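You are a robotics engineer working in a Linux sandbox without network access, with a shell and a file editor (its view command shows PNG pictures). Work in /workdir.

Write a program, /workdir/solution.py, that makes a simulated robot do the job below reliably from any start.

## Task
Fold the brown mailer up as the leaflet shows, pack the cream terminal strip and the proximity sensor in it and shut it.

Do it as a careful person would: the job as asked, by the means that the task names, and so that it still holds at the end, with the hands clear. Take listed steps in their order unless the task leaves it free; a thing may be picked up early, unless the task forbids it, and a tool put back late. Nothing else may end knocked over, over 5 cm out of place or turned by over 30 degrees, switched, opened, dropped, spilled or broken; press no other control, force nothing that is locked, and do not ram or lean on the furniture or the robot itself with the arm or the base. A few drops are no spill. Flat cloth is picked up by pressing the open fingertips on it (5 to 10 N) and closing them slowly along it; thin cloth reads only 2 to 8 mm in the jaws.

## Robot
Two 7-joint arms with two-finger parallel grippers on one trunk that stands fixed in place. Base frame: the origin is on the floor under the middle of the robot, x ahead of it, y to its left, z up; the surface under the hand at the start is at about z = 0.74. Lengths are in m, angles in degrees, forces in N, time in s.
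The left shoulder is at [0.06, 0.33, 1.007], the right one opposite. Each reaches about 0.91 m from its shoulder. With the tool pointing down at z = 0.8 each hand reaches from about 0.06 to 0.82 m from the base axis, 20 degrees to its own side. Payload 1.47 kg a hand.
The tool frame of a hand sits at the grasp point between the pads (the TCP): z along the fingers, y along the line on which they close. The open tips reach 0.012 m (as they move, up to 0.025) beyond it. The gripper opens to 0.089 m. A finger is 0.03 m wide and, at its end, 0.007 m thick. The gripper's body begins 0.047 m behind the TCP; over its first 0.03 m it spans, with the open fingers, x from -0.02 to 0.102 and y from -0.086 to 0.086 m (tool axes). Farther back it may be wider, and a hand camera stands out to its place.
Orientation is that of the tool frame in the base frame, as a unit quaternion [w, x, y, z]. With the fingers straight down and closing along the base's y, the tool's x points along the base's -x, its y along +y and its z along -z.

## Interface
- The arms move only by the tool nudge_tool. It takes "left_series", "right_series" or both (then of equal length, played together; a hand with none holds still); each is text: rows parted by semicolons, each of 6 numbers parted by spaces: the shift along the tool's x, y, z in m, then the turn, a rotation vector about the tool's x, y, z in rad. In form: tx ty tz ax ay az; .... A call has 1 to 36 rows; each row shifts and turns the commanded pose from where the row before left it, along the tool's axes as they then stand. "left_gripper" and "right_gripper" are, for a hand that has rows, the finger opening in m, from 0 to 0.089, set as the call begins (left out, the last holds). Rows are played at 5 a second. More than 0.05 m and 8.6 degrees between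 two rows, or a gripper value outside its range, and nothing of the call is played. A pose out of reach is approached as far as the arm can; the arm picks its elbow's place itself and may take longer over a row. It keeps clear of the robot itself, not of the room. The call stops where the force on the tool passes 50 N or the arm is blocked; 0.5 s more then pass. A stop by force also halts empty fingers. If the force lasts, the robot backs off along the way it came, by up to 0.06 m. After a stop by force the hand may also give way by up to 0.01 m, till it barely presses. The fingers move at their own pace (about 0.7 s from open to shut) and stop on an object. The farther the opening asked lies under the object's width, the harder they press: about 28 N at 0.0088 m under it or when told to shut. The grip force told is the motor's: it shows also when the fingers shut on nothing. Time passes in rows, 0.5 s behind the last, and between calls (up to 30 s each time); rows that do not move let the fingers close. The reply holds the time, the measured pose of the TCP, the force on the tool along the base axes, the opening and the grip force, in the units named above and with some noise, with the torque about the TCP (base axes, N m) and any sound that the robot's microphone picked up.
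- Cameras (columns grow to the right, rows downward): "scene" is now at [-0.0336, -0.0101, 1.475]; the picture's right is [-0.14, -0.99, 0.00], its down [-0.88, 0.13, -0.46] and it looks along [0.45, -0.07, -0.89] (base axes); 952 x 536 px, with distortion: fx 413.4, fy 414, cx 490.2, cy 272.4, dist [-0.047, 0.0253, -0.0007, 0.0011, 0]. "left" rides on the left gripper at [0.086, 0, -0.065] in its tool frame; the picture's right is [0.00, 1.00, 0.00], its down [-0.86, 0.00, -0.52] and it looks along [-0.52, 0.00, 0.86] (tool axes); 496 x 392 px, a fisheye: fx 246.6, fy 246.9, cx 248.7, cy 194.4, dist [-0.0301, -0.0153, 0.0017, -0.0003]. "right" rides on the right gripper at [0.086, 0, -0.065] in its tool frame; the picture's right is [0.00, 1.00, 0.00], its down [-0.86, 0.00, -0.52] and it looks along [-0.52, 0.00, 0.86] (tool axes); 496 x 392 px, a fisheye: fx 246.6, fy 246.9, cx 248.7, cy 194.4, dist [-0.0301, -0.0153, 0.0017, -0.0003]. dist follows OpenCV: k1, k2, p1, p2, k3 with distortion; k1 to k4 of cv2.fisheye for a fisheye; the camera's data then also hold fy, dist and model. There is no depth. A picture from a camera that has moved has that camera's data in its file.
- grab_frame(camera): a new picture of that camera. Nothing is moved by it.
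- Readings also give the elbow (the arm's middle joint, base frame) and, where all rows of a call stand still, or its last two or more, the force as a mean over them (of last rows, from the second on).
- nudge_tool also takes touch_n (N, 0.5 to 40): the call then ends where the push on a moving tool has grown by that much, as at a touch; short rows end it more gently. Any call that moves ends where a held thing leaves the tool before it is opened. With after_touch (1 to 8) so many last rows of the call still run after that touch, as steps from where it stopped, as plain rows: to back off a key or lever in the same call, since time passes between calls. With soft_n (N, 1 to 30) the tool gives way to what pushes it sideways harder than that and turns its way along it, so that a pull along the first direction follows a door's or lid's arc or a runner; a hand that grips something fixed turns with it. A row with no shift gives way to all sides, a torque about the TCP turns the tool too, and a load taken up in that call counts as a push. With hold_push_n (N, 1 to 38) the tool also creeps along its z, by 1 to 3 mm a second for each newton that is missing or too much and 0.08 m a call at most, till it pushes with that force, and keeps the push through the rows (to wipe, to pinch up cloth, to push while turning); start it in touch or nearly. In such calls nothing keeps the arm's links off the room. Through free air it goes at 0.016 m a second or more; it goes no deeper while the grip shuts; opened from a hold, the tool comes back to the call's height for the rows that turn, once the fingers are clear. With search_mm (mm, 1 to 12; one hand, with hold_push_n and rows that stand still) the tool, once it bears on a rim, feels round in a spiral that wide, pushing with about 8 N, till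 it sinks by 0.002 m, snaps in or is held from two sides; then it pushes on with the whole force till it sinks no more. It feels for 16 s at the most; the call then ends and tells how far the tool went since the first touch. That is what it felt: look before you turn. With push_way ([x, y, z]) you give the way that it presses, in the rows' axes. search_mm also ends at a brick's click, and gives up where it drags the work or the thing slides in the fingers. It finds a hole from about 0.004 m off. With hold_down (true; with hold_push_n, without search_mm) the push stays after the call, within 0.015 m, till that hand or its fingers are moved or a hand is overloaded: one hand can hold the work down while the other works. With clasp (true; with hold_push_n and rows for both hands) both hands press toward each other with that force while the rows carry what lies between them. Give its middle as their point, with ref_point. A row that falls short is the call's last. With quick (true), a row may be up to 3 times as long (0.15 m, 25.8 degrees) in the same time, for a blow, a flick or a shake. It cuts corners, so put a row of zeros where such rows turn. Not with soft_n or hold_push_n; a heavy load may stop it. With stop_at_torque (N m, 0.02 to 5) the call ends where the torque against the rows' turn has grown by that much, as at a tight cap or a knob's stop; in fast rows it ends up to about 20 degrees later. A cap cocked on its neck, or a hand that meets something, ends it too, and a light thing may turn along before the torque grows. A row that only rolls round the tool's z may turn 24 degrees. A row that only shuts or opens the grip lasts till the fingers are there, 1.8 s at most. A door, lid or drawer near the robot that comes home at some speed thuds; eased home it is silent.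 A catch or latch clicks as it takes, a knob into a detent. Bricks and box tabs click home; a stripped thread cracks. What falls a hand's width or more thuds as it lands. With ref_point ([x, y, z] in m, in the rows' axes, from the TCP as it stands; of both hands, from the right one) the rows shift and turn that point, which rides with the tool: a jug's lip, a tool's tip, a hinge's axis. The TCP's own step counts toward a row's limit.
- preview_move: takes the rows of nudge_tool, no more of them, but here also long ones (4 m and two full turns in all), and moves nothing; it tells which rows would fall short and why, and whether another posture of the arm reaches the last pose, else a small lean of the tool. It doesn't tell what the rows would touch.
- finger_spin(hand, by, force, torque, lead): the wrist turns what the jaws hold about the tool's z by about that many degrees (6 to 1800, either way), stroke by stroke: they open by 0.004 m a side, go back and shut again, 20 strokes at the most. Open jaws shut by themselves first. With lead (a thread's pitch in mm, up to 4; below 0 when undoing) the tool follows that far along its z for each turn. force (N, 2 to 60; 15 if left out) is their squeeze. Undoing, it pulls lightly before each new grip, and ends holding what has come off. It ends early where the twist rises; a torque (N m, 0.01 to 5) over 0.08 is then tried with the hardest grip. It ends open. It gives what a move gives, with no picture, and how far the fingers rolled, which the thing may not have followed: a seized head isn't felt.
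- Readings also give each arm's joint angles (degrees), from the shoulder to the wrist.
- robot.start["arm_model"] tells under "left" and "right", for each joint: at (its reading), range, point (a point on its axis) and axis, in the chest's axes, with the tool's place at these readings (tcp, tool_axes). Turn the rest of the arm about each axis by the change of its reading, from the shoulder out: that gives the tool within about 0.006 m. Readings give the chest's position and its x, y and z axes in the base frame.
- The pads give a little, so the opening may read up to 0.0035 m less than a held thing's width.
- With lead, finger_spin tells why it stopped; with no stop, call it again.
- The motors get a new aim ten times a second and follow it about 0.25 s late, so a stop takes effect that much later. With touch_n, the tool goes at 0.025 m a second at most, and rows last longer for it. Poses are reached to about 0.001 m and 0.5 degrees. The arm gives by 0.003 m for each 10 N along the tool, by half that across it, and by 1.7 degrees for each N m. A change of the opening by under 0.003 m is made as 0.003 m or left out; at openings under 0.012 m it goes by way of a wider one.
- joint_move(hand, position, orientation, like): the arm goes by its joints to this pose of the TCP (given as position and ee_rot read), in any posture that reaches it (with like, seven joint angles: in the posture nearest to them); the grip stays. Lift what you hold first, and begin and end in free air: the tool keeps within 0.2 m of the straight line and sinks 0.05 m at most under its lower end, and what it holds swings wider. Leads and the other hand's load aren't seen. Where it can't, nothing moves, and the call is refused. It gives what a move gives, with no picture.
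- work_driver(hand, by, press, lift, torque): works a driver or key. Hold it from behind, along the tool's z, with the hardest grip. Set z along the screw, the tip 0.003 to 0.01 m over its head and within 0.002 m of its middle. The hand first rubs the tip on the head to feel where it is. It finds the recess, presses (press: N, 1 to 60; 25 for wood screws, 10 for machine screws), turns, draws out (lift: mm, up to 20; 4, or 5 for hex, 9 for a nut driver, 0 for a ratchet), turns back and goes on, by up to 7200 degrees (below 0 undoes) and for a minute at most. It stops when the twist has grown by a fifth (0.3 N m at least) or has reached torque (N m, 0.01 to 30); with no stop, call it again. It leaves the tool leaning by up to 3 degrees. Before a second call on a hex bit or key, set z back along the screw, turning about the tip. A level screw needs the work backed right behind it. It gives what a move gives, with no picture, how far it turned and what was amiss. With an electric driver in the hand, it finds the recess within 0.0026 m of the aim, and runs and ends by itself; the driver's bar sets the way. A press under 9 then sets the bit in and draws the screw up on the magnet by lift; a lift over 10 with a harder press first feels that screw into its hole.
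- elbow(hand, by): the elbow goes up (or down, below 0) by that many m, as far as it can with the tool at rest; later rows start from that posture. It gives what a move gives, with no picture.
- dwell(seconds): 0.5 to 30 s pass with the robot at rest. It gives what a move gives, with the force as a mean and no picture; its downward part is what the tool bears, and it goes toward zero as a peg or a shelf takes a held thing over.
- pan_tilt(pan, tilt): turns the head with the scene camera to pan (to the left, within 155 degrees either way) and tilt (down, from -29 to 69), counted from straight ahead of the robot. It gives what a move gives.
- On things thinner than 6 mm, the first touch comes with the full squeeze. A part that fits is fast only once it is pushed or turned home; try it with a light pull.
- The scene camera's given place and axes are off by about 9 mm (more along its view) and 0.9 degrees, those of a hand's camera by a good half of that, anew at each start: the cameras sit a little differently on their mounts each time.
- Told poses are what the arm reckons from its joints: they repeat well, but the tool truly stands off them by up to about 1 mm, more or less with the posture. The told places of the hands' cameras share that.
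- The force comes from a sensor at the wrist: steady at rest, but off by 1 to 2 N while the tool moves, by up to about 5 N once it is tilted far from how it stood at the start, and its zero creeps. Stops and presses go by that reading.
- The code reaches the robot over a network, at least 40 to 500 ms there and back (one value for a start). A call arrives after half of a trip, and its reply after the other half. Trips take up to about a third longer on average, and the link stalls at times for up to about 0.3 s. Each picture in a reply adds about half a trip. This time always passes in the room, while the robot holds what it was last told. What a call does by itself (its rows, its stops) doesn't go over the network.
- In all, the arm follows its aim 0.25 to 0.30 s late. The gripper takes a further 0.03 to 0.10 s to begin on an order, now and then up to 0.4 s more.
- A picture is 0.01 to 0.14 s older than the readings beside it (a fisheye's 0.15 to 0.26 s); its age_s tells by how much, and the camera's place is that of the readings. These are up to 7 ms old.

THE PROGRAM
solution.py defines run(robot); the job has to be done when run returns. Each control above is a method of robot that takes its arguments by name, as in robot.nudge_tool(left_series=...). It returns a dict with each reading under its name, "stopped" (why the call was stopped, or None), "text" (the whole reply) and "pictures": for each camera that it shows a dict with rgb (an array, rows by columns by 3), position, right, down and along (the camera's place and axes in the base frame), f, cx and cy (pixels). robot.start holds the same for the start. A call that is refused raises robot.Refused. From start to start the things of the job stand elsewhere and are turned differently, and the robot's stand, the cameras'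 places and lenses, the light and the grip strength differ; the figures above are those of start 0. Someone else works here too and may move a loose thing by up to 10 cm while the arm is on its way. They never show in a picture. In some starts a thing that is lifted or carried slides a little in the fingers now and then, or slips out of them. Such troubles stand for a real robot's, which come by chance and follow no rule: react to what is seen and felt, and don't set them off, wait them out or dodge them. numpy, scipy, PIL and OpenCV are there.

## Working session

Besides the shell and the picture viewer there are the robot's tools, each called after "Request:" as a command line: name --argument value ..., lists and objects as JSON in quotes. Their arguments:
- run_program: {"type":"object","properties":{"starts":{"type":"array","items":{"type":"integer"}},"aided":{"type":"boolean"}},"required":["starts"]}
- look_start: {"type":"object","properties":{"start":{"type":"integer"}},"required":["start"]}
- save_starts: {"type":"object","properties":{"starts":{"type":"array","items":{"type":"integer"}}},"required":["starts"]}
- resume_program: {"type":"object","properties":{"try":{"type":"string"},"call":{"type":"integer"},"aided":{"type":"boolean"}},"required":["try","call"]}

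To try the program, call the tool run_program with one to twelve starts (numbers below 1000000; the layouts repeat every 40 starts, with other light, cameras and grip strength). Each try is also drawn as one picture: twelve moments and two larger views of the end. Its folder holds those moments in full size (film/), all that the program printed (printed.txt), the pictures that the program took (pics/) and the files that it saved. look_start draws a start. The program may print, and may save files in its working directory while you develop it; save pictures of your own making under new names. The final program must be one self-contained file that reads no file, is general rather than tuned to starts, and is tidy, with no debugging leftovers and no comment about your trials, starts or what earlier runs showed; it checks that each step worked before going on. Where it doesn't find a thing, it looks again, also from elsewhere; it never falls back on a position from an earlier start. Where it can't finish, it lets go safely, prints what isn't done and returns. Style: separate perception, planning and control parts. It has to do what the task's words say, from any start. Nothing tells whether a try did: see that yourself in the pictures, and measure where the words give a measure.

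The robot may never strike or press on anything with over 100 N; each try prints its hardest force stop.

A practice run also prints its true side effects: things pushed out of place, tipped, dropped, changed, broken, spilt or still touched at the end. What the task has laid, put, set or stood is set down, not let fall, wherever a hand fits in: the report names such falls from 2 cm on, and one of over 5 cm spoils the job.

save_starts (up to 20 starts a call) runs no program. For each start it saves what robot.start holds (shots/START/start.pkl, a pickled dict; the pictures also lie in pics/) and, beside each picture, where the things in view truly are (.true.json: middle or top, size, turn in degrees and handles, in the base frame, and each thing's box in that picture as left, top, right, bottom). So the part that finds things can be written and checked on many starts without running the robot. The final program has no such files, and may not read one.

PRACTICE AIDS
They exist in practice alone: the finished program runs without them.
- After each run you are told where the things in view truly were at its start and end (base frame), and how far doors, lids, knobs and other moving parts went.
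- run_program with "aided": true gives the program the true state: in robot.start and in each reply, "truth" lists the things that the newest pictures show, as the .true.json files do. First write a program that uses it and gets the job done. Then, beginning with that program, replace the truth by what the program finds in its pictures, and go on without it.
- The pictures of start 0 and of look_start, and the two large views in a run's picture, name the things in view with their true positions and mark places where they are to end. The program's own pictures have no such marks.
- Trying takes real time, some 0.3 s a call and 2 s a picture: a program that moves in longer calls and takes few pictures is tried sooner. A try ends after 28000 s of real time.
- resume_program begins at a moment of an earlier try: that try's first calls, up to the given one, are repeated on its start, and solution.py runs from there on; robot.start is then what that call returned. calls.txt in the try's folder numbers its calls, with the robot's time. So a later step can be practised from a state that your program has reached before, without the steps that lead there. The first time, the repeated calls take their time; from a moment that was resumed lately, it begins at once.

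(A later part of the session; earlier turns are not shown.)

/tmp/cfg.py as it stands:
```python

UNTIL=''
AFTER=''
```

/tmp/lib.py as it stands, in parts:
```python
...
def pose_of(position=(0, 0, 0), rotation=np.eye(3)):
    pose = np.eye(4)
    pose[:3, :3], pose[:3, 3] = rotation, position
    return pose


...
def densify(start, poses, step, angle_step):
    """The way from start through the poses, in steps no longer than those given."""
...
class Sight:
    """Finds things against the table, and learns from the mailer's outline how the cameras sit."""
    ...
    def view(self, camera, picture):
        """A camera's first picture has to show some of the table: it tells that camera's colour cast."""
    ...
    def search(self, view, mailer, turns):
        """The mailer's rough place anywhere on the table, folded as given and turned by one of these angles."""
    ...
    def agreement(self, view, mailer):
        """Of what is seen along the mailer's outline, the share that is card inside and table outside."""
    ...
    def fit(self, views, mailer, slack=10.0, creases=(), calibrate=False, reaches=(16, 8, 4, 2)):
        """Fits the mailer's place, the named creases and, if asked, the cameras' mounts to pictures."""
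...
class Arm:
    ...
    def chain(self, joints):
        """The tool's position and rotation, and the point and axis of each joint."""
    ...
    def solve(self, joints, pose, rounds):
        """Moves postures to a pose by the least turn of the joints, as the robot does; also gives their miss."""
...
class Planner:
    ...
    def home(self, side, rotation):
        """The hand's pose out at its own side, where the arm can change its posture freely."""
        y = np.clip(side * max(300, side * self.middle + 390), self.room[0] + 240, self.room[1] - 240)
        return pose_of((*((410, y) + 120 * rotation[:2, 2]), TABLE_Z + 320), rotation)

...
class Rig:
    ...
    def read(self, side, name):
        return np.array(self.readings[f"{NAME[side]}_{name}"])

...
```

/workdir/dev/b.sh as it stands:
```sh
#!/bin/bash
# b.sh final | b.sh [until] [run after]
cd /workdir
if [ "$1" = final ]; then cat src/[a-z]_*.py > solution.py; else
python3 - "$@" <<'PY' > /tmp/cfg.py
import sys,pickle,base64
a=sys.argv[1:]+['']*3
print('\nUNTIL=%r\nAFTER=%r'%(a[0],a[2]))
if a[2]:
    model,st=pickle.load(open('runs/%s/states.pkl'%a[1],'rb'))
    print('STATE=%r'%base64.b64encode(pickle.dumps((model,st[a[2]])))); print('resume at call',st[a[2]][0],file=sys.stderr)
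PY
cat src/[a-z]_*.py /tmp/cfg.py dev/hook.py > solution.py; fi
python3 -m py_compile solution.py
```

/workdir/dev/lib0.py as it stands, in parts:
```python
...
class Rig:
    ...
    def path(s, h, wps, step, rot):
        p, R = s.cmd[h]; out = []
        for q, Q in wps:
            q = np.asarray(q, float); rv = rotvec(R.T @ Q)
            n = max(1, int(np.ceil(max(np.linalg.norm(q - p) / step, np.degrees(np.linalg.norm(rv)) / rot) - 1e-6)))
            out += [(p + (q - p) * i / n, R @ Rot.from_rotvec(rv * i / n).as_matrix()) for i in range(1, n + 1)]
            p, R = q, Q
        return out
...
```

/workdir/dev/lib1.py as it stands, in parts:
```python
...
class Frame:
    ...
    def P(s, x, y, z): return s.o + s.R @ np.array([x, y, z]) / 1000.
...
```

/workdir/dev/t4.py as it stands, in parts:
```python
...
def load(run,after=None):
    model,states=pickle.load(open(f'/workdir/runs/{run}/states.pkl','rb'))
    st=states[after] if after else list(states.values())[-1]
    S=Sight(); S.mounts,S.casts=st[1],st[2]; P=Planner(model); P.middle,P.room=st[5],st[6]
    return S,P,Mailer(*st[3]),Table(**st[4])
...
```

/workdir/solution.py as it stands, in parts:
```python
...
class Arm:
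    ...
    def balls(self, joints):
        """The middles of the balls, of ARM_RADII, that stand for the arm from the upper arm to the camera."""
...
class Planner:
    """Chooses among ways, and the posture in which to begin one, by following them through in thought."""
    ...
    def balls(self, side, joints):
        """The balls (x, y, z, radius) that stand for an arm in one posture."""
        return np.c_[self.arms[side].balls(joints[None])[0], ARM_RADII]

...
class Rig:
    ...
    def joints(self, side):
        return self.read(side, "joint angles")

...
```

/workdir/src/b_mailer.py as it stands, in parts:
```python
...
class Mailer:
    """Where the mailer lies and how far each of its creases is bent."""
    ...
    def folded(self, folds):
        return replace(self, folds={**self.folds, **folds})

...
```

Request:
run_program --starts '[296,303]' --aided true

```text
start 296: the program ran to its end; ended at 804 s after 294 calls; force stops 0; side effects: none; picture: runs/080_start296/film.png
truly, at the start (base frame, m): brown mailer middle [0.595, 0.032, 0.741], turned -72.0 degrees; cream terminal strip middle [0.627, 0.361, 0.748], turned 45.0 degrees; brown mailer inside top [0.599, 0.033, 0.743], turned -72.0 degrees; proximity sensor middle [0.624, -0.271, 0.752], turned -71.0 degrees; brown mailer left inner wall middle [0.534, 0.216, 0.741], turned to 0.0 degrees (shut 90.0, open 0.0); brown mailer left wall top middle [0.544, 0.183, 0.741], turned to 0.0 degrees (shut 90.0, open 0.0); brown mailer left outer wall middle [0.556, 0.15, 0.741], turned to -0.0 degrees (shut 90.0, open 0.0); brown mailer left front ear middle [0.477, 0.113, 0.741], turned to -0.0 degrees (shut 90.0, open 0.0); brown mailer left back ear middle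 [0.641, 0.168, 0.741], turned to 0.0 degrees (shut 90.0, open 0.0); brown mailer front wall middle [0.512, 0.004, 0.741], turned to 0.0 degrees (shut 90.0, open 0.0); brown mailer left lid wing middle [0.728, 0.187, 0.741], turned to 0.0 degrees (shut 90.0, open 0.0); brown mailer back wall middle [0.679, 0.06, 0.741], turned to -0.0 degrees (shut 90.0, open 0.0); brown mailer lid middle [0.761, 0.087, 0.741], turned to -0.0 degrees (shut 90.0, open 0.0)
truly, at the end (base frame, m): brown mailer middle [0.514, 0.013, 0.741], turned -82.0 degrees; cream terminal strip middle [0.514, 0.035, 0.751], turned 8.0 degrees; brown mailer inside top [0.518, 0.013, 0.743], turned -82.0 degrees; proximity sensor middle [0.525, -0.013, 0.755], turned 8.0 degrees; brown mailer right lid wing middle [0.585, -0.084, 0.86], turned to 0.2 degrees (shut 90.0, open 0.0); brown mailer left lid wing middle [0.556, 0.125, 0.86], turned to 0.2 degrees (shut 90.0, open 0.0); brown mailer right wall top middle [0.526, -0.077, 0.805], turned to 80.7 degrees (shut 90.0, open 0.0); brown mailer right outer wall middle [0.527, -0.08, 0.773], turned to 89.6 degrees (shut 90.0, open 0.0); brown mailer right inner wall middle [0.526, -0.073, 0.775], turned to 98.6 degrees (shut 90.0, open 0.0); brown mailer left wall top middle [0.501, 0.102, 0.805], turned to 85.7 degrees (shut 90.0, open 0.0); brown mailer tuck flap middle [0.57, 0.021, 0.942], turned to 1.4 degrees (shut 90.0, open 0.0); brown mailer left outer wall middle [0.501, 0.105, 0.773], turned to 89.6 degrees (shut 90.0, open 0.0); brown mailer left inner wall middle [0.502, 0.098, 0.774], turned to 93.7 degrees (shut 90.0, open 0.0); brown mailer lid middle [0.571, 0.021, 0.859], turned to 0.7 degrees (shut 90.0, open 0.0); yellow cloth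 middle [0.766, -0.379, 0.757], its own corners [[0.867, -0.354, 0.748], [0.846, -0.434, 0.741], [0.714, -0.415, 0.741], [0.717, -0.279, 0.741]], 29% lying open
truly, parts that move: brown mailer left inner wall turns from 90 (shut) to 0 (open) degrees: 0 at the start, 0 to 109.1 on the way, 93.7 at the end; brown mailer left wall top turns from 90 (shut) to 0 (open) degrees: 0 at the start, 0 to 99.6 on the way, 85.7 at the end; brown mailer left outer wall turns from 90 (shut) to 0 (open) degrees: -0 at the start, -0 to 90.4 on the way, 89.6 at the end; brown mailer left front ear turns from 90 (shut) to 0 (open) degrees: -0 at the start, -13.4 to 149.6 on the way, 89.5 at the end; brown mailer left back ear turns from 90 (shut) to 0 (open) degrees: 0 at the start, -4.5 to 136 on the way, 89.5 at the end; brown mailer front wall turns from 90 (shut) to 0 (open) degrees: 0 at the start, 0 to 142.8 on the way, 89.4 at the end; brown mailer left lid wing turns from 90 (shut) to 0 (open) degrees: 0 at the start, 0 to 0.2 on the way, 0.2 at the end; brown mailer back wall turns from 90 (shut) to 0 (open) degrees: -0 at the start, -0 to 137.7 on the way, 89.1 at the end
Stopped: the right hand was held up: stopped in row 10 (right hand): the arm was blocked (forearm on something outside); the commanded pose is now the measured one. Not done: pack the parts; fold the wings and the tuck; shut the lid.

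start 303: the program ran to its end; ended at 907 s after 370 calls; force stops 0; side effects: none; picture: runs/080_start303/film.png
truly, at the start (base frame, m): brown mailer middle [0.381, 0.003, 0.741], turned -93.0 degrees; cream terminal strip middle [0.362, 0.389, 0.748], turned -164.0 degrees; brown mailer inside top [0.385, 0.003, 0.743], turned -93.0 degrees; proximity sensor middle [0.364, -0.311, 0.752], turned -115.0 degrees; brown mailer left wall top middle [0.388, 0.163, 0.741], turned to 0.0 degrees (shut 90.0, open 0.0); brown mailer left inner wall middle [0.39, 0.197, 0.741], turned to 0.0 degrees (shut 90.0, open 0.0); brown mailer left outer wall middle [0.387, 0.128, 0.741], turned to -0.0 degrees (shut 90.0, open 0.0); brown mailer left back ear middle [0.473, 0.114, 0.741], turned to 0.0 degrees (shut 90.0, open 0.0); brown mailer right inner wall middle [0.372, -0.191, 0.741], turned to 0.0 degrees (shut 90.0, open 0.0); brown mailer right wall top middle [0.374, -0.156, 0.741], turned to 0.0 degrees (shut 90.0, open 0.0); brown mailer right outer wall middle [0.376, -0.121, 0.741], turned to -0.0 degrees (shut 90.0, open 0.0); brown mailer right back ear middle [0.463, -0.115, 0.741], turned to 0.0 degrees (shut 90.0, open 0.0); brown mailer left front ear middle [0.3, 0.122, 0.741], turned to -0.0 degrees (shut 90.0, open 0.0); brown mailer left lid wing middle [0.56, 0.101, 0.741], turned to 0.0 degrees (shut 90.0, open 0.0); brown mailer right lid wing middle [0.551, -0.109, 0.741], turned to 0.0 degrees (shut 90.0, open 0.0); brown mailer back wall middle [0.469, 0.0, 0.741], turned to -0.0 degrees (shut 90.0, open 0.0)
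truly, at the end (base frame, m): grey t-shirt middle [0.557, 0.517, 0.784], its own corners (two of the hem, then the upper outer ends) [[0.565, 0.423, 0.744], [0.538, 0.528, 0.742], [0.686, 0.437, 0.752], [0.497, 0.448, 0.741]], the middle of its top edge [0.589, 0.628, 0.744], 12% lying open; brown mailer left wall top middle [0.425, 0.195, 0.805], turned to 83.5 degrees (shut 90.0, open 0.0); yellow cloth middle [0.516, -0.429, 0.757], its own corners [[0.617, -0.404, 0.748], [0.596, -0.484, 0.741], [0.464, -0.465, 0.741], [0.467, -0.329, 0.741]], 29% lying open; brown mailer right wall top middle [0.458, 0.018, 0.805], turned to 87.5 degrees (shut 90.0, open 0.0); brown mailer left outer wall middle [0.424, 0.199, 0.773], turned to 89.6 degrees (shut 90.0, open 0.0); brown mailer left inner wall middle [0.425, 0.192, 0.774], turned to 95.8 degrees (shut 90.0, open 0.0); brown mailer right outer wall middle [0.459, 0.015, 0.773], turned to 89.6 degrees (shut 90.0, open 0.0); brown mailer right inner wall middle [0.457, 0.022, 0.774], turned to 91.8 degrees (shut 90.0, open 0.0); brown mailer lid middle [0.442, 0.107, 0.802], turned to 91.4 degrees (shut 90.0, open 0.0); folded grey t-shirt middle [0.403, 0.781, 0.769], turned -89.0 degrees; brown mailer back wall middle [0.496, 0.117, 0.773], turned to 91.0 degrees (shut 90.0, open 0.0)
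truly, parts that move: brown mailer left wall top turns from 90 (shut) to 0 (open) degrees: 0 at the start, 0 to 99.6 on the way, 83.5 at the end; brown mailer left inner wall turns from 90 (shut) to 0 (open) degrees: 0 at the start, 0 to 108.7 on the way, 95.8 at the end; brown mailer left outer wall turns from 90 (shut) to 0 (open) degrees: -0 at the start, -0 to 90.4 on the way, 89.6 at the end; brown mailer left back ear turns from 90 (shut) to 0 (open) degrees: 0 at the start, -3.7 to 138.2 on the way, 89.5 at the end; brown mailer right inner wall turns from 90 (shut) to 0 (open) degrees: 0 at the start, 0 to 108.4 on the way, 91.8 at the end; brown mailer right wall top turns from 90 (shut) to 0 (open) degrees: 0 at the start, 0 to 98.9 on the way, 87.5 at the end; brown mailer right outer wall turns from 90 (shut) to 0 (open) degrees: -0 at the start, -0 to 90.4 on the way, 89.6 at the end; brown mailer right back ear turns from 90 (shut) to 0 (open) degrees: 0 at the start, -3.7 to 133.5 on the way, 89.5 at the end
The mailer is folded, packed and shut.
```

```bash
cd /workdir; dev/b.sh final; grep -n "PLAN" runs/080_start296/log.txt | tail -8 | cut -c1-150; python3 - <<'E'
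import pickle,sys,numpy as np,cv2
np.set_printoptions(suppress=True,precision=0,linewidth=200)
sys.path.insert(0,'/workdir')
import solution as S
st=pickle.load(open('runs/079_start296/state.pkl','rb')); P=S.Planner(st)
J=pickle.load(open('runs/080_start296/joints.pkl','rb'))
low=[]
for n,s,j in J:
    if s==S.RIGHT:
        b=P.balls(s,np.array(j,float)); y=(b[:,1]-b[:,3]); low.append((y.min().round(),n,int(y.argmin())))
        if n>268: print(n,j,y.min().round(),y.argmin())
print(sorted(low)[:16])
d='runs/078_start303/pics/'
ns=['367_scene','393_scene','408_scene','412_scene','416_scene','434_scene']
t=[cv2.resize(cv2.imread(d+n+'.png')[170:390,290:560],None,fx=1.7,fy=1.7,interpolation=cv2.INTER_CUBIC) for n in ns]
cv2.imwrite('/tmp/v.png',np.vstack([np.hstack(t[:3]),np.hstack(t[3:])]))
E
```

```text
216:       PLAN left way 0 cost 1.9 [  69.  -89.  -65.  139.  -33.   62. -140.] cpu 0.6
257:       PLAN left way 1 cost 1.1 [ 91. -78. -46. 124. -66. 117. -95.] cpu 0.6
258:       PLAN left way 0 cost 0.7 [-10. -19.  -4. 119.   5.  90.  29.] cpu 0.5
259:       PLAN left way 1 cost 1.1 [ 91. -78. -46. 124. -66. 117. -95.] cpu 0.6
281:       PLAN left way 0 cost 0.6 [ 33. -30. -35. 124. -17.  82. 103.] cpu 0.2
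290:       PLAN right way 0 cost 2.3 [ -43.  -32.   30.  129.    6.   72. -127.] cpu 0.7
291:       PLAN right way 0 cost 0.7 [   5.  -27.   -7.  129.  -15.   74. -108.] cpu 0.6
292:       PLAN right way 0 cost 2.3 [ -43.  -32.   30.  129.    6.   72. -127.] cpu 0.7
271 [-38.0, -31.0, 26.0, 129.0, 4.0, 72.0, -125.0] -434.0 10
272 [-38.0, -31.0, 26.0, 129.0, 4.0, 72.0, -125.0] -434.0 10
273 [-25.0, 28.0, 43.0, 103.0, -36.0, 60.0, -77.0] -448.0 1
274 [-25.0, 28.0, 43.0, 103.0, -36.0, 60.0, -77.0] -448.0 1
276 [-25.0, 28.0, 43.0, 102.0, -36.0, 61.0, -77.0] -448.0 1
277 [-21.0, 39.0, 36.0, 105.0, -47.0, 50.0, -68.0] -456.0 1
278 [-21.0, 39.0, 36.0, 105.0, -47.0, 50.0, -68.0] -456.0 1
279 [-58.0, 21.0, 70.0, 130.0, -36.0, 35.0, -150.0] -479.0 1
281 [-58.0, 21.0, 70.0, 130.0, -36.0, 35.0, -151.0] -479.0 1
283 [-16.0, 30.0, 58.0, 115.0, -45.0, 46.0, -121.0] -430.0 1
284 [-9.0, 40.0, 48.0, 115.0, -58.0, 39.0, -112.0] -419.0 1
285 [-9.0, 40.0, 48.0, 115.0, -58.0, 39.0, -112.0] -419.0 1
286 [-20.0, 26.0, 62.0, 116.0, -41.0, 48.0, -122.0] -434.0 1
287 [-31.0, 17.0, 76.0, 106.0, -27.0, 62.0, -133.0] -434.0 1
288 [-108.0, 56.0, 131.0, 129.0, -45.0, 84.0, -152.0] -621.0 1
292 [-108.0, 56.0, 131.0, 129.0, -45.0, 84.0, -152.0] -621.0 1
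293 [-108.0, 56.0, 131.0, 129.0, -45.0, 84.0, -152.0] -621.0 1
294 [-109.0, 57.0, 132.0, 130.0, -45.0, 84.0, -153.0] -622.0 1
[(np.float64(-622.0), 294, 1), (np.float64(-621.0), 288, 1), (np.float64(-621.0), 292, 1), (np.float64(-621.0), 293, 1), (np.float64(-565.0), 3, 9), (np.float64(-527.0), 161, 7), (np.float64(-526.0), 160, 7), (np.float64(-524.0), 119, 7), (np.float64(-520.0), 107, 7), (np.float64(-520.0), 108, 7), (np.float64(-511.0), 163, 7), (np.float64(-496.0), 159, 7), (np.float64(-489.0), 98, 7), (np.float64(-488.0), 158, 7), (np.float64(-483.0), 75, 7), (np.float64(-483.0), 76, 7)]
```

View /tmp/v.png

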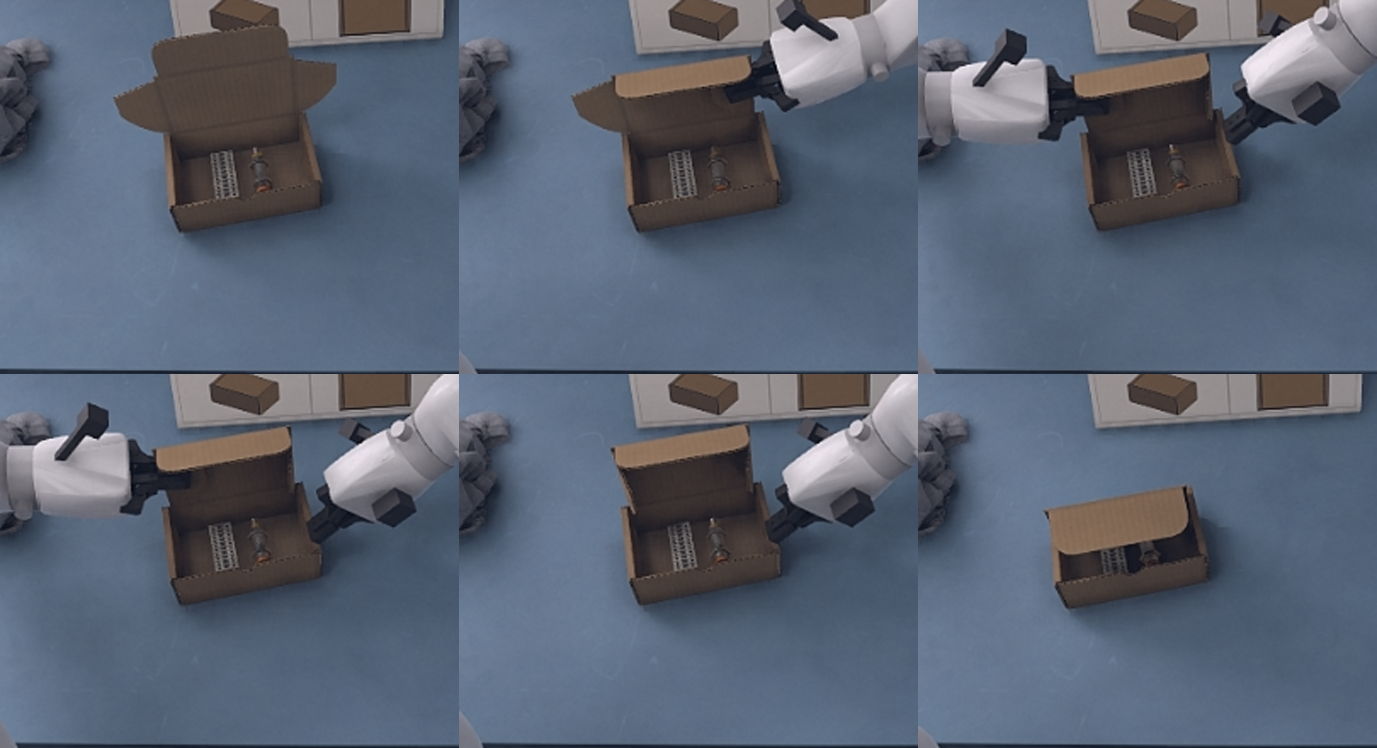

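```bash
cd /workdir; python3 - <<'E'
import pickle,sys,numpy as np,cv2
np.set_printoptions(suppress=True,precision=0,linewidth=200)
sys.path.insert(0,'/workdir')
import solution as S
st=pickle.load(open('runs/079_start296/state.pkl','rb')); P=S.Planner(st); P.room=(-644,756); P.middle=13
arm=P.arms[S.RIGHT]
for q in ([-31.0, 17.0, 76.0, 106.0, -27.0, 62.0, -133.0],):
    q=np.array([q]); p,R,_,_=arm.chain(q); pose=S.pose_of(p[0],R[0]); print(p, P.home(S.RIGHT,R[0])[:3,3])
    for x in S.densify(pose,[P.home(S.RIGHT,R[0])],40,8):
        for _ in range(1): q,m=arm.solve(q,x,3)
        b=P.balls(S.RIGHT,q[0]); print(q[0],(b[:,1]-b[:,3]).min().round(), b[2,:3])
E
sed -n '/== shut/,/== done shut/p' runs/080_start303/log.txt | head -22 | cut -c1-200
cat > solution.py <<'E'
def run(robot):
    print([l for l in robot.start['text'].splitlines() if 'chest' not in l and 'elbow' not in l and 'torque' not in l])
    seen = {}
    for c in ('scene', 'left', 'right'):
        r = robot.grab_frame(camera=c)
        for t in r['truth']:
            seen[t['name']] = t
    for n, t in seen.items():
        if 'lid' in n or 'tuck' in n or n.endswith('mailer'):
            print(n, t.get('now'), t.get('centre'), t.get('yaw'), t.get('tilt'))
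E
```

```text
[[ 505.  -16. 1009.]] [ 435. -374. 1060.]
[ -55.    8.   93.  112.  -16.   58. -143.] -422.0 [ 124. -330. 1298.]
[ -77.   14.  114.  117.  -22.   60. -141.] -460.0 [ 119. -369. 1296.]
[ -83.   23.  119.  120.  -29.   63. -139.] -502.0 [ 117. -413. 1287.]
[ -88.   29.  123.  123.  -33.   66. -139.] -534.0 [ 107. -447. 1277.]
[ -94.   35.  126.  126.  -36.   69. -140.] -559.0 [  93. -476. 1264.]
[ -98.   41.  129.  128.  -38.   72. -142.] -578.0 [  77. -500. 1251.]
[-102.   45.  130.  129.  -40.   75. -145.] -593.0 [  59. -519. 1237.]
[-106.   50.  131.  130.  -42.   78. -148.] -604.0 [  41. -534. 1223.]
[-110.   53.  132.  130.  -43.   81. -152.] -611.0 [  24. -545. 1210.]
[-113.   57.  132.  129.  -44.   84. -156.] -616.0 [   8. -553. 1197.]
== shut ()
336    FIND 446.9 107.4 11.1 moved 0.5 err(1.9 -0.6 0.1) ag 1.00 cpu 0.3 lid=-0 T(445 108 z0 y11.0 t0)
       PLAN left way 0 cost 5.2 [-58. -16.  29. 114.   4.  89.  70.] cpu 1.0
337   836s swing                      l join p[ 13.3 387.  295.2] o23.6 f[ 0.4  0.5 -0.5] T(445 108 z0 y11.0 t0) 
338   837s set_out                    l nudg p[ 13.3 386.9 297.5] o49.6 f[ 0.4  0.4 -0.6] T(445 108 z0 y11.0 t0) 
339   842s lower_lid/approach         l nudg p[ 46.6  23.4 196.8] o49.6 f[ 0.3  0.5 -0.3] T(445 108 z0 y11.0 t0) 
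340   846s lower_lid/bend             l nudg p[ 38.4  23.7 147.7] o50.0 f[-0.5  0.8  2.1] T(445 108 z0 y11.0 t0) lid=1 tuck=112 
341   852s lower_lid/lower            l nudg p[-26.1  24.5  81.1] o50.3 f[ 0.2 -1.1  1. ] T(445 108 z0 y11.0 t0) B=91 lid=61 tuck=115 
342   852s tuck_in                    r nudg p[-33.8 -87.4  77.2] o0.0 f[0.3 0.  0.6] T(446 108 z0 y11.0 t0) 
343   855s tuck_in/approach           r nudg p[-19.2 -50.8 116.3] o0.0 f[ 0.5 -0.1  0.6] T(447 108 z0 y11.0 t0) tuck=113 strip(446 132 z11 y-169 t0) 
344   858s tuck_in/take over          r nudg p[-33.2 -50.9  90.4] o0.0 f[ 2.  -0.1  5.3] T(448 107 z0 y10.0 t0) lid=75 sensor(459 85 z15 y9 t0) 
345   859s let_go                     l nudg p[-27.8  24.3  82.4] o62.1 f[ 1.  -0.8  1.3] T(446 107 z0 y11.0 t0) F=87 tuck=107 
346   861s let_go/leave               l nudg p[-75.2  44.6 157.6] o62.1 f[ 0.3  0.  -0.5] T(442 107 z0 y11.0 t0) F=89 lid=77 tuck=99 strip(440 131 z11 y-169 t0) sensor(456 85 z15 y11 t0) 
347   863s go_home                    l nudg p[124.5 386.9 304.5] o62.1 f[0.5 0.1 0. ] T(442 107 z0 y11.0 t0) 
348   868s shut/press                 r nudg p[-38.8 -50.3  64.8] o0.0 f[0.3 0.  3.6] T(441 107 z0 y11.0 t0) lid=91 tuck=88 STOP stopped in row 19 (right hand): the force on the tool change
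349   880s shut                       r dwel p[-38.8 -50.3  64.8] o0.0 f[0.6 0.1 3.4] T(441 107 z0 y11.0 t0) 
350   882s let_go/leave               r nudg p[-37.7 -50.3 116.7] o0.0 f[0.3 0.  0.2] T(441 107 z0 y11.0 t0) 
351   884s go_home                    r nudg p[-112.7 -310.   299.9] o0.0 f[0.8 0.1 0.3] T(441 107 z0 y11.0 t0) 
352    FIND 440.1 106.2 11.2 moved 7.2 err(-0.9 -0.8 0.2) ag 1.00 cpu 0.3 lid=88 T(441 107 z0 y11.0 t0)
       PLAN left way 0 cost 0.2 [-13. -16. -15. 119.  15.  83.  71.] cpu 0.1
353   887s swing                      l join p[ 45.8 339.1 301.2] o62.1 f[ 0.4  0.  -0.4] T(441 107 z0 y11.0 t0) 
354   889s set_out                    l nudg p[ 45.8 341.8 308.6] o88.1 f[ 0.5  0.3 -0.3] T(441 107 z0 y11.0 t0) 
```

Request:
resume_program --try "078_start303" --call 385 --aided true

```text
start 303: the program ran to its end; ended at 931 s after 3 calls; force stops 0; side effects: spares box lid is still touched; spares box flap is still touched; spares box right roll is still touched; picture: runs/081_start303/film.png
truly, at the start (base frame, m): brown mailer middle [0.381, 0.003, 0.741], turned -93.0 degrees; cream terminal strip middle [0.362, 0.389, 0.748], turned -164.0 degrees; brown mailer inside top [0.385, 0.003, 0.743], turned -93.0 degrees; proximity sensor middle [0.364, -0.311, 0.752], turned -115.0 degrees; brown mailer left wall top middle [0.388, 0.163, 0.741], turned to 0.0 degrees (shut 90.0, open 0.0); brown mailer left inner wall middle [0.39, 0.197, 0.741], turned to 0.0 degrees (shut 90.0, open 0.0); brown mailer left outer wall middle [0.387, 0.128, 0.741], turned to -0.0 degrees (shut 90.0, open 0.0); brown mailer left back ear middle [0.473, 0.114, 0.741], turned to 0.0 degrees (shut 90.0, open 0.0); brown mailer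 right inner wall middle [0.372, -0.191, 0.741], turned to 0.0 degrees (shut 90.0, open 0.0); brown mailer right wall top middle [0.374, -0.156, 0.741], turned to 0.0 degrees (shut 90.0, open 0.0); brown mailer right outer wall middle [0.376, -0.121, 0.741], turned to -0.0 degrees (shut 90.0, open 0.0); brown mailer right back ear middle [0.463, -0.115, 0.741], turned to 0.0 degrees (shut 90.0, open 0.0); brown mailer left front ear middle [0.3, 0.122, 0.741], turned to -0.0 degrees (shut 90.0, open 0.0); brown mailer left lid wing middle [0.56, 0.101, 0.741], turned to 0.0 degrees (shut 90.0, open 0.0); brown mailer right lid wing middle [0.551, -0.109, 0.741], turned to 0.0 degrees (shut 90.0, open 0.0); brown mailer back wall middle [0.469, 0.0, 0.741], turned to -0.0 degrees (shut 90.0, open 0.0)
truly, at the end (base frame, m): brown mailer middle [0.449, 0.106, 0.741], turned -76.0 degrees; cream terminal strip middle [0.446, 0.134, 0.751], turned -167.0 degrees; proximity sensor middle [0.361, -0.286, 0.752], turned -156.0 degrees; brown mailer tuck flap middle [0.407, 0.096, 0.828], turned to 115.2 degrees (shut 90.0, open 0.0); brown mailer right wall top middle [0.47, 0.019, 0.805], turned to 84.7 degrees (shut 90.0, open 0.0); brown mailer right lid wing middle [0.463, 0.031, 0.811], turned to 103.3 degrees (shut 90.0, open 0.0); brown mailer lid middle [0.455, 0.108, 0.831], turned to 60.5 degrees (shut 90.0, open 0.0); brown mailer right outer wall middle [0.471, 0.015, 0.773], turned to 89.6 degrees (shut 90.0, open 0.0); brown mailer right inner wall middle [0.469, 0.022, 0.774], turned to 94.6 degrees (shut 90.0, open 0.0); brown mailer left lid wing middle [0.427, 0.18, 0.811], turned to 103.4 degrees (shut 90.0, open 0.0); brown mailer front wall middle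 [0.394, 0.093, 0.773], turned to 89.9 degrees (shut 90.0, open 0.0); brown mailer left wall top middle [0.428, 0.194, 0.805], turned to 81.1 degrees (shut 90.0, open 0.0); brown mailer left front ear middle [0.397, 0.186, 0.772], turned to 89.5 degrees (shut 90.0, open 0.0); brown mailer left inner wall middle [0.428, 0.19, 0.775], turned to 98.1 degrees (shut 90.0, open 0.0); brown mailer left outer wall middle [0.427, 0.197, 0.773], turned to 89.6 degrees (shut 90.0, open 0.0); brown mailer back wall middle [0.503, 0.119, 0.773], turned to 91.2 degrees (shut 90.0, open 0.0)
truly, parts that move: brown mailer left wall top turns from 90 (shut) to 0 (open) degrees: 0 at the start, 0 to 99.5 on the way, 81.1 at the end; brown mailer left inner wall turns from 90 (shut) to 0 (open) degrees: 0 at the start, 0 to 109.8 on the way, 98.1 at the end; brown mailer left outer wall turns from 90 (shut) to 0 (open) degrees: -0 at the start, -0 to 90.4 on the way, 89.6 at the end; brown mailer left back ear turns from 90 (shut) to 0 (open) degrees: 0 at the start, -5.1 to 135.9 on the way, 89.5 at the end; brown mailer right inner wall turns from 90 (shut) to 0 (open) degrees: 0 at the start, 0 to 109.7 on the way, 94.6 at the end; brown mailer right wall top turns from 90 (shut) to 0 (open) degrees: 0 at the start, 0 to 98.2 on the way, 84.7 at the end; brown mailer right outer wall turns from 90 (shut) to 0 (open) degrees: -0 at the start, -0 to 90.4 on the way, 89.6 at the end; brown mailer right back ear turns from 90 (shut) to 0 (open) degrees: 0 at the start, -5.1 to 137.1 on the way, 89.5 at the end
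['time_s: 930.9', 'left_position: [0.4053, 0.1242, 0.8401]', 'left_ee_rot: [0.198, 0.585, 0.746, 0.249]', 'left_wrist_force: [0.0, -0.3, 1.3]', 'left_opening: 0.0508', 'left_finger_force: 1.9', 'left_joint angles: [-36.6, -35.0, 86.5, 160.2, 9.3, 6.3, 148.9]', 'right_position: [0.4438, -0.0012, 0.8262]', 'right_ee_rot: [-0.383, 0.917, 0.107, -0.044]', 'right_wrist_force: [-0.6, 0.3, 11.4]', 'right_still pressing with: 12', 'right_opening: 0.0', 'right_finger_force: 22.8', 'right_joint angles: [20.2, 18.1, 6.6, 126.7, 66.7, 46.5, -40.2]', "left joints allow a turn about the tool's z of: [360.0, -70.0]", 'head pan, tilt: [-0.1, 58.0]']
brown mailer None [0.449, 0.106, 0.741] -76.0 0
brown mailer tuck flap 115.2 [0.407, 0.096, 0.828] None None
brown mailer right lid wing 103.3 [0.463, 0.031, 0.811] None None
brown mailer lid 60.5 [0.455, 0.108, 0.831] None None
brown mailer left lid wing 103.4 [0.427, 0.18, 0.811] None None
```

```bash
cd /workdir; head -3 solution.py
```

```text
def run(robot):
    print([l for l in robot.start['text'].splitlines() if 'chest' not in l and 'elbow' not in l and 'torque' not in l])
    seen = {}
```

Request:
resume_program --try "078_start303" --call 389 --aided true

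```text
start 303: the program ran to its end; ended at 939 s after 3 calls; force stops 0; side effects: spares box front is still touched; spares box lid is still touched; spares box flap is still touched; picture: runs/082_start303/film.png
truly, at the start (base frame, m): brown mailer middle [0.381, 0.003, 0.741], turned -93.0 degrees; cream terminal strip middle [0.362, 0.389, 0.748], turned -164.0 degrees; brown mailer inside top [0.385, 0.003, 0.743], turned -93.0 degrees; proximity sensor middle [0.364, -0.311, 0.752], turned -115.0 degrees; brown mailer left wall top middle [0.388, 0.163, 0.741], turned to 0.0 degrees (shut 90.0, open 0.0); brown mailer left inner wall middle [0.39, 0.197, 0.741], turned to 0.0 degrees (shut 90.0, open 0.0); brown mailer left outer wall middle [0.387, 0.128, 0.741], turned to -0.0 degrees (shut 90.0, open 0.0); brown mailer left back ear middle [0.473, 0.114, 0.741], turned to 0.0 degrees (shut 90.0, open 0.0); brown mailer right inner wall middle [0.372, -0.191, 0.741], turned to 0.0 degrees (shut 90.0, open 0.0); brown mailer right wall top middle [0.374, -0.156, 0.741], turned to 0.0 degrees (shut 90.0, open 0.0); brown mailer right outer wall middle [0.376, -0.121, 0.741], turned to -0.0 degrees (shut 90.0, open 0.0); brown mailer right back ear middle [0.463, -0.115, 0.741], turned to 0.0 degrees (shut 90.0, open 0.0); brown mailer left front ear middle [0.3, 0.122, 0.741], turned to -0.0 degrees (shut 90.0, open 0.0); brown mailer left lid wing middle [0.56, 0.101, 0.741], turned to 0.0 degrees (shut 90.0, open 0.0); brown mailer right lid wing middle [0.551, -0.109, 0.741], turned to 0.0 degrees (shut 90.0, open 0.0); brown mailer back wall middle [0.469, 0.0, 0.741], turned to -0.0 degrees (shut 90.0, open 0.0)
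truly, at the end (base frame, m): brown mailer middle [0.454, 0.106, 0.742], turned -78.0 degrees; cream terminal strip middle [0.451, 0.134, 0.752], turned -169.0 degrees; proximity sensor middle [0.361, -0.286, 0.752], turned -156.0 degrees; brown mailer tuck flap middle [0.41, 0.097, 0.79], turned to 112.6 degrees (shut 90.0, open 0.0); brown mailer right wall top middle [0.472, 0.017, 0.805], turned to 84.7 degrees (shut 90.0, open 0.0); brown mailer lid middle [0.455, 0.106, 0.811], turned to 83.5 degrees (shut 90.0, open 0.0); brown mailer right lid wing middle [0.468, 0.031, 0.788], turned to 103.3 degrees (shut 90.0, open 0.0); brown mailer right front ear middle [0.439, 0.011, 0.773], turned to 89.5 degrees (shut 90.0, open 0.0); brown mailer front wall middle [0.397, 0.094, 0.773], turned to 86.8 degrees (shut 90.0, open 0.0); brown mailer right inner wall middle [0.471, 0.021, 0.774], turned to 94.6 degrees (shut 90.0, open 0.0); brown mailer right outer wall middle [0.473, 0.014, 0.773], turned to 89.6 degrees (shut 90.0, open 0.0); brown mailer left lid wing middle [0.437, 0.181, 0.789], turned to 103.2 degrees (shut 90.0, open 0.0); brown mailer left wall top middle [0.436, 0.194, 0.806], turned to 81.1 degrees (shut 90.0, open 0.0); brown mailer left front ear middle [0.403, 0.188, 0.774], turned to 89.5 degrees (shut 90.0, open 0.0); brown mailer left inner wall middle [0.437, 0.191, 0.776], turned to 98.1 degrees (shut 90.0, open 0.0); brown mailer right back ear middle [0.502, 0.024, 0.772], turned to 89.5 degrees (shut 90.0, open 0.0)
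truly, parts that move: brown mailer left wall top turns from 90 (shut) to 0 (open) degrees: 0 at the start, 0 to 81.1 on the way, 81.1 at the end; brown mailer left inner wall turns from 90 (shut) to 0 (open) degrees: 0 at the start, 0 to 98.1 on the way, 98.1 at the end; brown mailer left outer wall turns from 90 (shut) to 0 (open) degrees: -0 at the start, -0 to 89.6 on the way, 89.6 at the end; brown mailer left back ear turns from 90 (shut) to 0 (open) degrees: 0 at the start, 0 to 0 on the way, 0 at the end; brown mailer right inner wall turns from 90 (shut) to 0 (open) degrees: 0 at the start, 0 to 94.6 on the way, 94.6 at the end; brown mailer right wall top turns from 90 (shut) to 0 (open) degrees: 0 at the start, 0 to 84.7 on the way, 84.7 at the end; brown mailer right outer wall turns from 90 (shut) to 0 (open) degrees: -0 at the start, -0 to 89.6 on the way, 89.6 at the end; brown mailer right back ear turns from 90 (shut) to 0 (open) degrees: 0 at the start, 0 to 89.5 on the way, 89.5 at the end
['time_s: 939.0', 'left_position: [0.4051, 0.124, 0.839]', 'left_ee_rot: [0.195, 0.587, 0.745, 0.249]', 'left_wrist_force: [-2.1, 0.3, -5.2]', 'left_opening: 0.0503', 'left_finger_force: 1.8', 'left_joint angles: [-36.9, -34.9, 86.7, 160.1, 9.1, 6.3, 148.7]', 'right_position: [0.4301, 0.0366, 0.8394]', 'right_ee_rot: [-0.296, 0.947, 0.107, -0.062]', 'right_wrist_force: [2.9, -0.3, 9.1]', 'right_opening: 0.0', 'right_finger_force: 22.8', 'right_joint angles: [25.8, 17.0, 9.4, 123.5, 51.2, 41.2, -18.4]', "right joints allow a turn about the tool's z of: [200.0, -160.0]", 'head pan, tilt: [-0.1, 58.0]']
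brown mailer None [0.454, 0.106, 0.742] -78.0 0
brown mailer tuck flap 112.7 [0.41, 0.097, 0.79] None None
brown mailer lid 83.5 [0.455, 0.106, 0.811] None None
brown mailer right lid wing 103.3 [0.468, 0.031, 0.788] None None
brown mailer left lid wing 103.2 [0.437, 0.181, 0.789] None None
```

Request:
resume_program --try "078_start303" --call 392 --aided true

```text
start 303: the program ran to its end; ended at 945 s after 3 calls; force stops 0; side effects: none; picture: runs/083_start303/film.png
truly, at the start (base frame, m): brown mailer middle [0.381, 0.003, 0.741], turned -93.0 degrees; cream terminal strip middle [0.362, 0.389, 0.748], turned -164.0 degrees; brown mailer inside top [0.385, 0.003, 0.743], turned -93.0 degrees; proximity sensor middle [0.364, -0.311, 0.752], turned -115.0 degrees; brown mailer left wall top middle [0.388, 0.163, 0.741], turned to 0.0 degrees (shut 90.0, open 0.0); brown mailer left inner wall middle [0.39, 0.197, 0.741], turned to 0.0 degrees (shut 90.0, open 0.0); brown mailer left outer wall middle [0.387, 0.128, 0.741], turned to -0.0 degrees (shut 90.0, open 0.0); brown mailer left back ear middle [0.473, 0.114, 0.741], turned to 0.0 degrees (shut 90.0, open 0.0); brown mailer right inner wall middle [0.372, -0.191, 0.741], turned to 0.0 degrees (shut 90.0, open 0.0); brown mailer right wall top middle [0.374, -0.156, 0.741], turned to 0.0 degrees (shut 90.0, open 0.0); brown mailer right outer wall middle [0.376, -0.121, 0.741], turned to -0.0 degrees (shut 90.0, open 0.0); brown mailer right back ear middle [0.463, -0.115, 0.741], turned to 0.0 degrees (shut 90.0, open 0.0); brown mailer left front ear middle [0.3, 0.122, 0.741], turned to -0.0 degrees (shut 90.0, open 0.0); brown mailer left lid wing middle [0.56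, 0.101, 0.741], turned to 0.0 degrees (shut 90.0, open 0.0); brown mailer right lid wing middle [0.551, -0.109, 0.741], turned to 0.0 degrees (shut 90.0, open 0.0); brown mailer back wall middle [0.469, 0.0, 0.741], turned to -0.0 degrees (shut 90.0, open 0.0)
truly, at the end (base frame, m): brown mailer middle [0.432, 0.113, 0.741], turned -72.0 degrees; proximity sensor middle [0.361, -0.286, 0.752], turned -156.0 degrees; brown mailer right wall top middle [0.461, 0.027, 0.805], turned to 84.8 degrees (shut 90.0, open 0.0); brown mailer right lid wing middle [0.457, 0.041, 0.784], turned to 103.2 degrees (shut 90.0, open 0.0); brown mailer right inner wall middle [0.459, 0.031, 0.774], turned to 94.6 degrees (shut 90.0, open 0.0); brown mailer right outer wall middle [0.462, 0.024, 0.773], turned to 89.6 degrees (shut 90.0, open 0.0); brown mailer lid middle [0.434, 0.114, 0.806], turned to 88.7 degrees (shut 90.0, open 0.0); brown mailer right back ear middle [0.491, 0.038, 0.772], turned to 89.5 degrees (shut 90.0, open 0.0); brown mailer tuck flap middle [0.382, 0.096, 0.78], turned to 90.6 degrees (shut 90.0, open 0.0); brown mailer front wall middle [0.378, 0.095, 0.773], turned to 88.9 degrees (shut 90.0, open 0.0); brown mailer back wall middle [0.486, 0.131, 0.773], turned to 89.5 degrees (shut 90.0, open 0.0); brown mailer left wall top middle [0.404, 0.199, 0.805], turned to 81.2 degrees (shut 90.0, open 0.0); brown mailer left inner wall middle [0.405, 0.195, 0.775], turned to 98.1 degrees (shut 90.0, open 0.0); brown mailer left outer wall middle [0.403, 0.202, 0.773], turned to 89.6 degrees (shut 90.0, open 0.0); grey t-shirt middle [0.557, 0.517, 0.784], its own corners (two of the hem, then the upper outer ends) [[0.565, 0.423, 0.744], [0.538, 0.528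, 0.742], [0.686, 0.437, 0.752], [0.497, 0.448, 0.741]], the middle of its top edge [0.589, 0.628, 0.744], 12% lying open; mailer leaflet middle [0.796, 0.031, 0.873], turned -84.0 degrees
truly, parts that move: brown mailer left wall top turns from 90 (shut) to 0 (open) degrees: 0 at the start, 0 to 81.2 on the way, 81.2 at the end; brown mailer left inner wall turns from 90 (shut) to 0 (open) degrees: 0 at the start, 0 to 98.1 on the way, 98.1 at the end; brown mailer left outer wall turns from 90 (shut) to 0 (open) degrees: -0 at the start, -0 to 89.6 on the way, 89.6 at the end; brown mailer left back ear turns from 90 (shut) to 0 (open) degrees: 0 at the start, 0 to 0 on the way, 0 at the end; brown mailer right inner wall turns from 90 (shut) to 0 (open) degrees: 0 at the start, 0 to 94.6 on the way, 94.6 at the end; brown mailer right wall top turns from 90 (shut) to 0 (open) degrees: 0 at the start, 0 to 84.8 on the way, 84.8 at the end; brown mailer right outer wall turns from 90 (shut) to 0 (open) degrees: -0 at the start, -0 to 89.6 on the way, 89.6 at the end; brown mailer right back ear turns from 90 (shut) to 0 (open) degrees: 0 at the start, 0 to 89.5 on the way, 89.5 at the end
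['time_s: 945.1', 'left_position: [0.4821, 0.5123, 1.0616]', 'left_ee_rot: [0.2, 0.587, 0.743, 0.25]', 'left_wrist_force: [0.4, 0.1, -0.5]', 'left_opening: 0.0624', 'left_finger_force: 0.1', 'left_joint angles: [-14.5, -28.4, -10.0, 143.4, 5.1, 28.0, 74.8]', 'right_position: [0.4273, 0.0361, 0.8337]', 'right_ee_rot: [-0.294, 0.948, 0.106, -0.065]', 'right_wrist_force: [0.5, 0.2, 0.5]', 'right_opening: 0.0', 'right_finger_force: 22.9', 'right_joint angles: [25.9, 17.4, 9.5, 123.8, 51.3, 40.9, -18.6]', "left joints allow a turn about the tool's z of: [300.0, -140.0]", 'head pan, tilt: [-0.1, 58.0]']
brown mailer None [0.432, 0.113, 0.741] -72.0 0
brown mailer right lid wing 103.2 [0.457, 0.041, 0.784] None None
brown mailer lid 88.7 [0.434, 0.114, 0.806] None None
brown mailer tuck flap 90.6 [0.382, 0.096, 0.78] None None
brown mailer left lid wing 103.1 [0.409, 0.186, 0.784] None None
```

```bash
cd /workdir; dev/b.sh final; sed -n '/^UPRIGHT/p;/^CARD/p;/^def panel_poses/,/^# ====/p' src/b_mailer.py src/d_ways.py | head -45; cat > dev/lidchk.py <<'E'
import pickle,sys,numpy as np,json,cv2,glob,time
exec(''.join(open(f).read() for f in sorted(glob.glob('/workdir/src/[a-z]_*.py'))))
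def pic(f):
    d=json.load(open(f+'.json')); d['rgb']=cv2.imread(f+'.png')[...,::-1].copy(); return d
if __name__=='__main__':
    model,st=pickle.load(open('runs/080_start303/states.pkl','rb'))
    n,mounts,casts,m,*_=st['fold_flaps']
    s=Sight(); s.mounts,s.casts=mounts,casts
    d='runs/078_start303/pics/'
    V={k:s.view(k.split('_')[1],pic(d+k)) for k in ('434_scene','441_scene','443_left','445_right')}
    base=Mailer(*m); print(base)
    for folds in ({"lid": 86, "tuck": 92, "left wing": 95, "right wing": 95},{"lid": 35, "tuck": 72},{"lid": 60, "tuck": 80},{"lid": 10, "tuck": 72}):
        before=base.folded(folds); v=V['434_scene']
        a=s.fit([v],before,creases=('lid',))
        rough=s.search(v,s.search(v,before,range(-48,49,6)),range(-6,7,3)); b=s.fit([v],rough,creases=('lid',))
        for g in (a,b):
            h=s.fit(list(V.values())[1:],g,creases=('lid',))
            print(folds['lid'],'scene %.0f %.0f %.1f lid %.0f ag %.2f'%(g.x,g.y,g.yaw,g.folds['lid'],s.agreement(v,g)),'| all %.0f %.0f %.1f lid %.0f'%(h.x,h.y,h.yaw,h.folds['lid']),['%.2f'%s.agreement(w,h) for w in list(V.values())[1:]])
E
python3 dev/lidchk.py
```

```text
CARD = 3.0
def panel_poses(folds):
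    """Where each panel of the flat blank gets to, in the mailer's frame, with the creases so bent."""
    poses = {"floor": np.eye(4)}
    for name, (parent, point, axis, _) in PANELS.items():
        if parent:
            poses[name] = poses[parent] @ about(np.array([*point, CARD / 2]), turn((*axis, 0), folds.get(name, 0)))
    return poses


@dataclass(frozen=True)
class Mailer:
    """Where the mailer lies and how far each of its creases is bent."""
    x: float
    y: float
    yaw: float
    folds: dict = field(default_factory=dict)

    @property
    def frame(self):
        return pose_of((self.x, self.y, TABLE_Z), rz(self.yaw))

    def folded(self, folds):
        return replace(self, folds={**self.folds, **folds})

    def rims(self, heights=(0, CARD)):
        """The outline of each panel, at these depths in the card, as loops of points."""
        frame = self.frame
        return [apply(frame @ pose, np.c_[RIMS[name], np.full(len(RIMS[name]), height)])
                for name, pose in panel_poses(self.folds).items() for height in heights]


# ======================================================================================
UPRIGHT = {"front": 90, "back": 90}
Mailer(x=np.float64(446.55924185357713), y=np.float64(107.33463409222558), yaw=np.float64(11.171943228485151), folds={'front': 90, 'back': 90, 'right back ear': 90, 'right front ear': 90, 'left back ear': 90, 'left front ear': 90, 'right outer': 90, 'right top': 85, 'right inner': 94, 'lid': np.float64(1.0426510231562323), 'left outer': 90, 'left top': 85, 'left inner': 94, 'right wing': 103, 'tuck': 70, 'left wing': 103})
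86 scene 451 111 13.4 lid 86 ag 0.76 | all 442 146 13.6 lid 87 ['1.00', '0.95', '0.94']
86 scene 443 147 13.5 lid 86 ag 1.00 | all 442 146 13.6 lid 87 ['1.00', '0.95', '0.94']
35 scene 452 109 13.5 lid 39 ag 0.75 | all 440 145 13.2 lid 38 ['1.00', '0.98', '1.00']
35 scene 443 147 13.5 lid 39 ag 1.00 | all 440 146 13.2 lid 38 ['1.00', '0.98', '1.00']
60 scene 451 111 13.4 lid 60 ag 0.76 | all 440 145 13.2 lid 38 ['1.00', '0.93', '0.89']
60 scene 443 147 13.5 lid 60 ag 1.00 | all 440 146 13.2 lid 38 ['1.00', '0.92', '0.89']
10 scene 451 111 13.3 lid 10 ag 0.62 | all 440 146 13.1 lid 25 ['0.82', '0.91', '0.90']
10 scene 812 160 -42.8 lid 10 ag 0.71 | all 812 160 -42.8 lid 10 ['0.71', '0.50', '0.44']
```

```bash
cd /workdir; sed -n '/^def aim/,/^def pushing/p' src/d_ways.py; python3 - <<'E'
import cv2,numpy as np
a=[cv2.imread('runs/078_start303/pics/'+n+'.png') for n in ('443_left','445_right')]
import glob
f=sorted(glob.glob('runs/078_start300/pics/*_right.png'))[-1]; a.append(cv2.imread(f))
cv2.imwrite('/tmp/v.png',(255*(np.hstack(a)/255)**.7).astype(np.uint8))
E
```

```text
def aim(side, camera, lean=0.0, pitch=0.0):
    """Fingers down with the camera on the named side; the wrist leans outward and pitches toward the lid."""
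    return rx(-side * lean) @ ry(pitch) @ rz(side * camera) @ np.diag([-1.0, 1.0, -1.0])


def finger_length(opening):
    """How far the fingertips, which swing on links, reach beyond the TCP."""
    return 24.5 + np.sqrt(55 ** 2 - (opening / 2 - 9) ** 2) - np.sqrt(55 ** 2 - 9 ** 2)


def tips_at(point, rotation, opening=0.0, jaw=(0, 0, 0)):
    """The pose with the middle between the fingertips at a point, or else the tip that lies toward jaw."""
    offset = (0, np.sign(rotation[:, 1] @ jaw) * opening / 2, finger_length(opening))
    return pose_of(np.asarray(point) - rotation @ offset, rotation)


def pushing(panel, spot, folds, rotation, opening=0.0):
```

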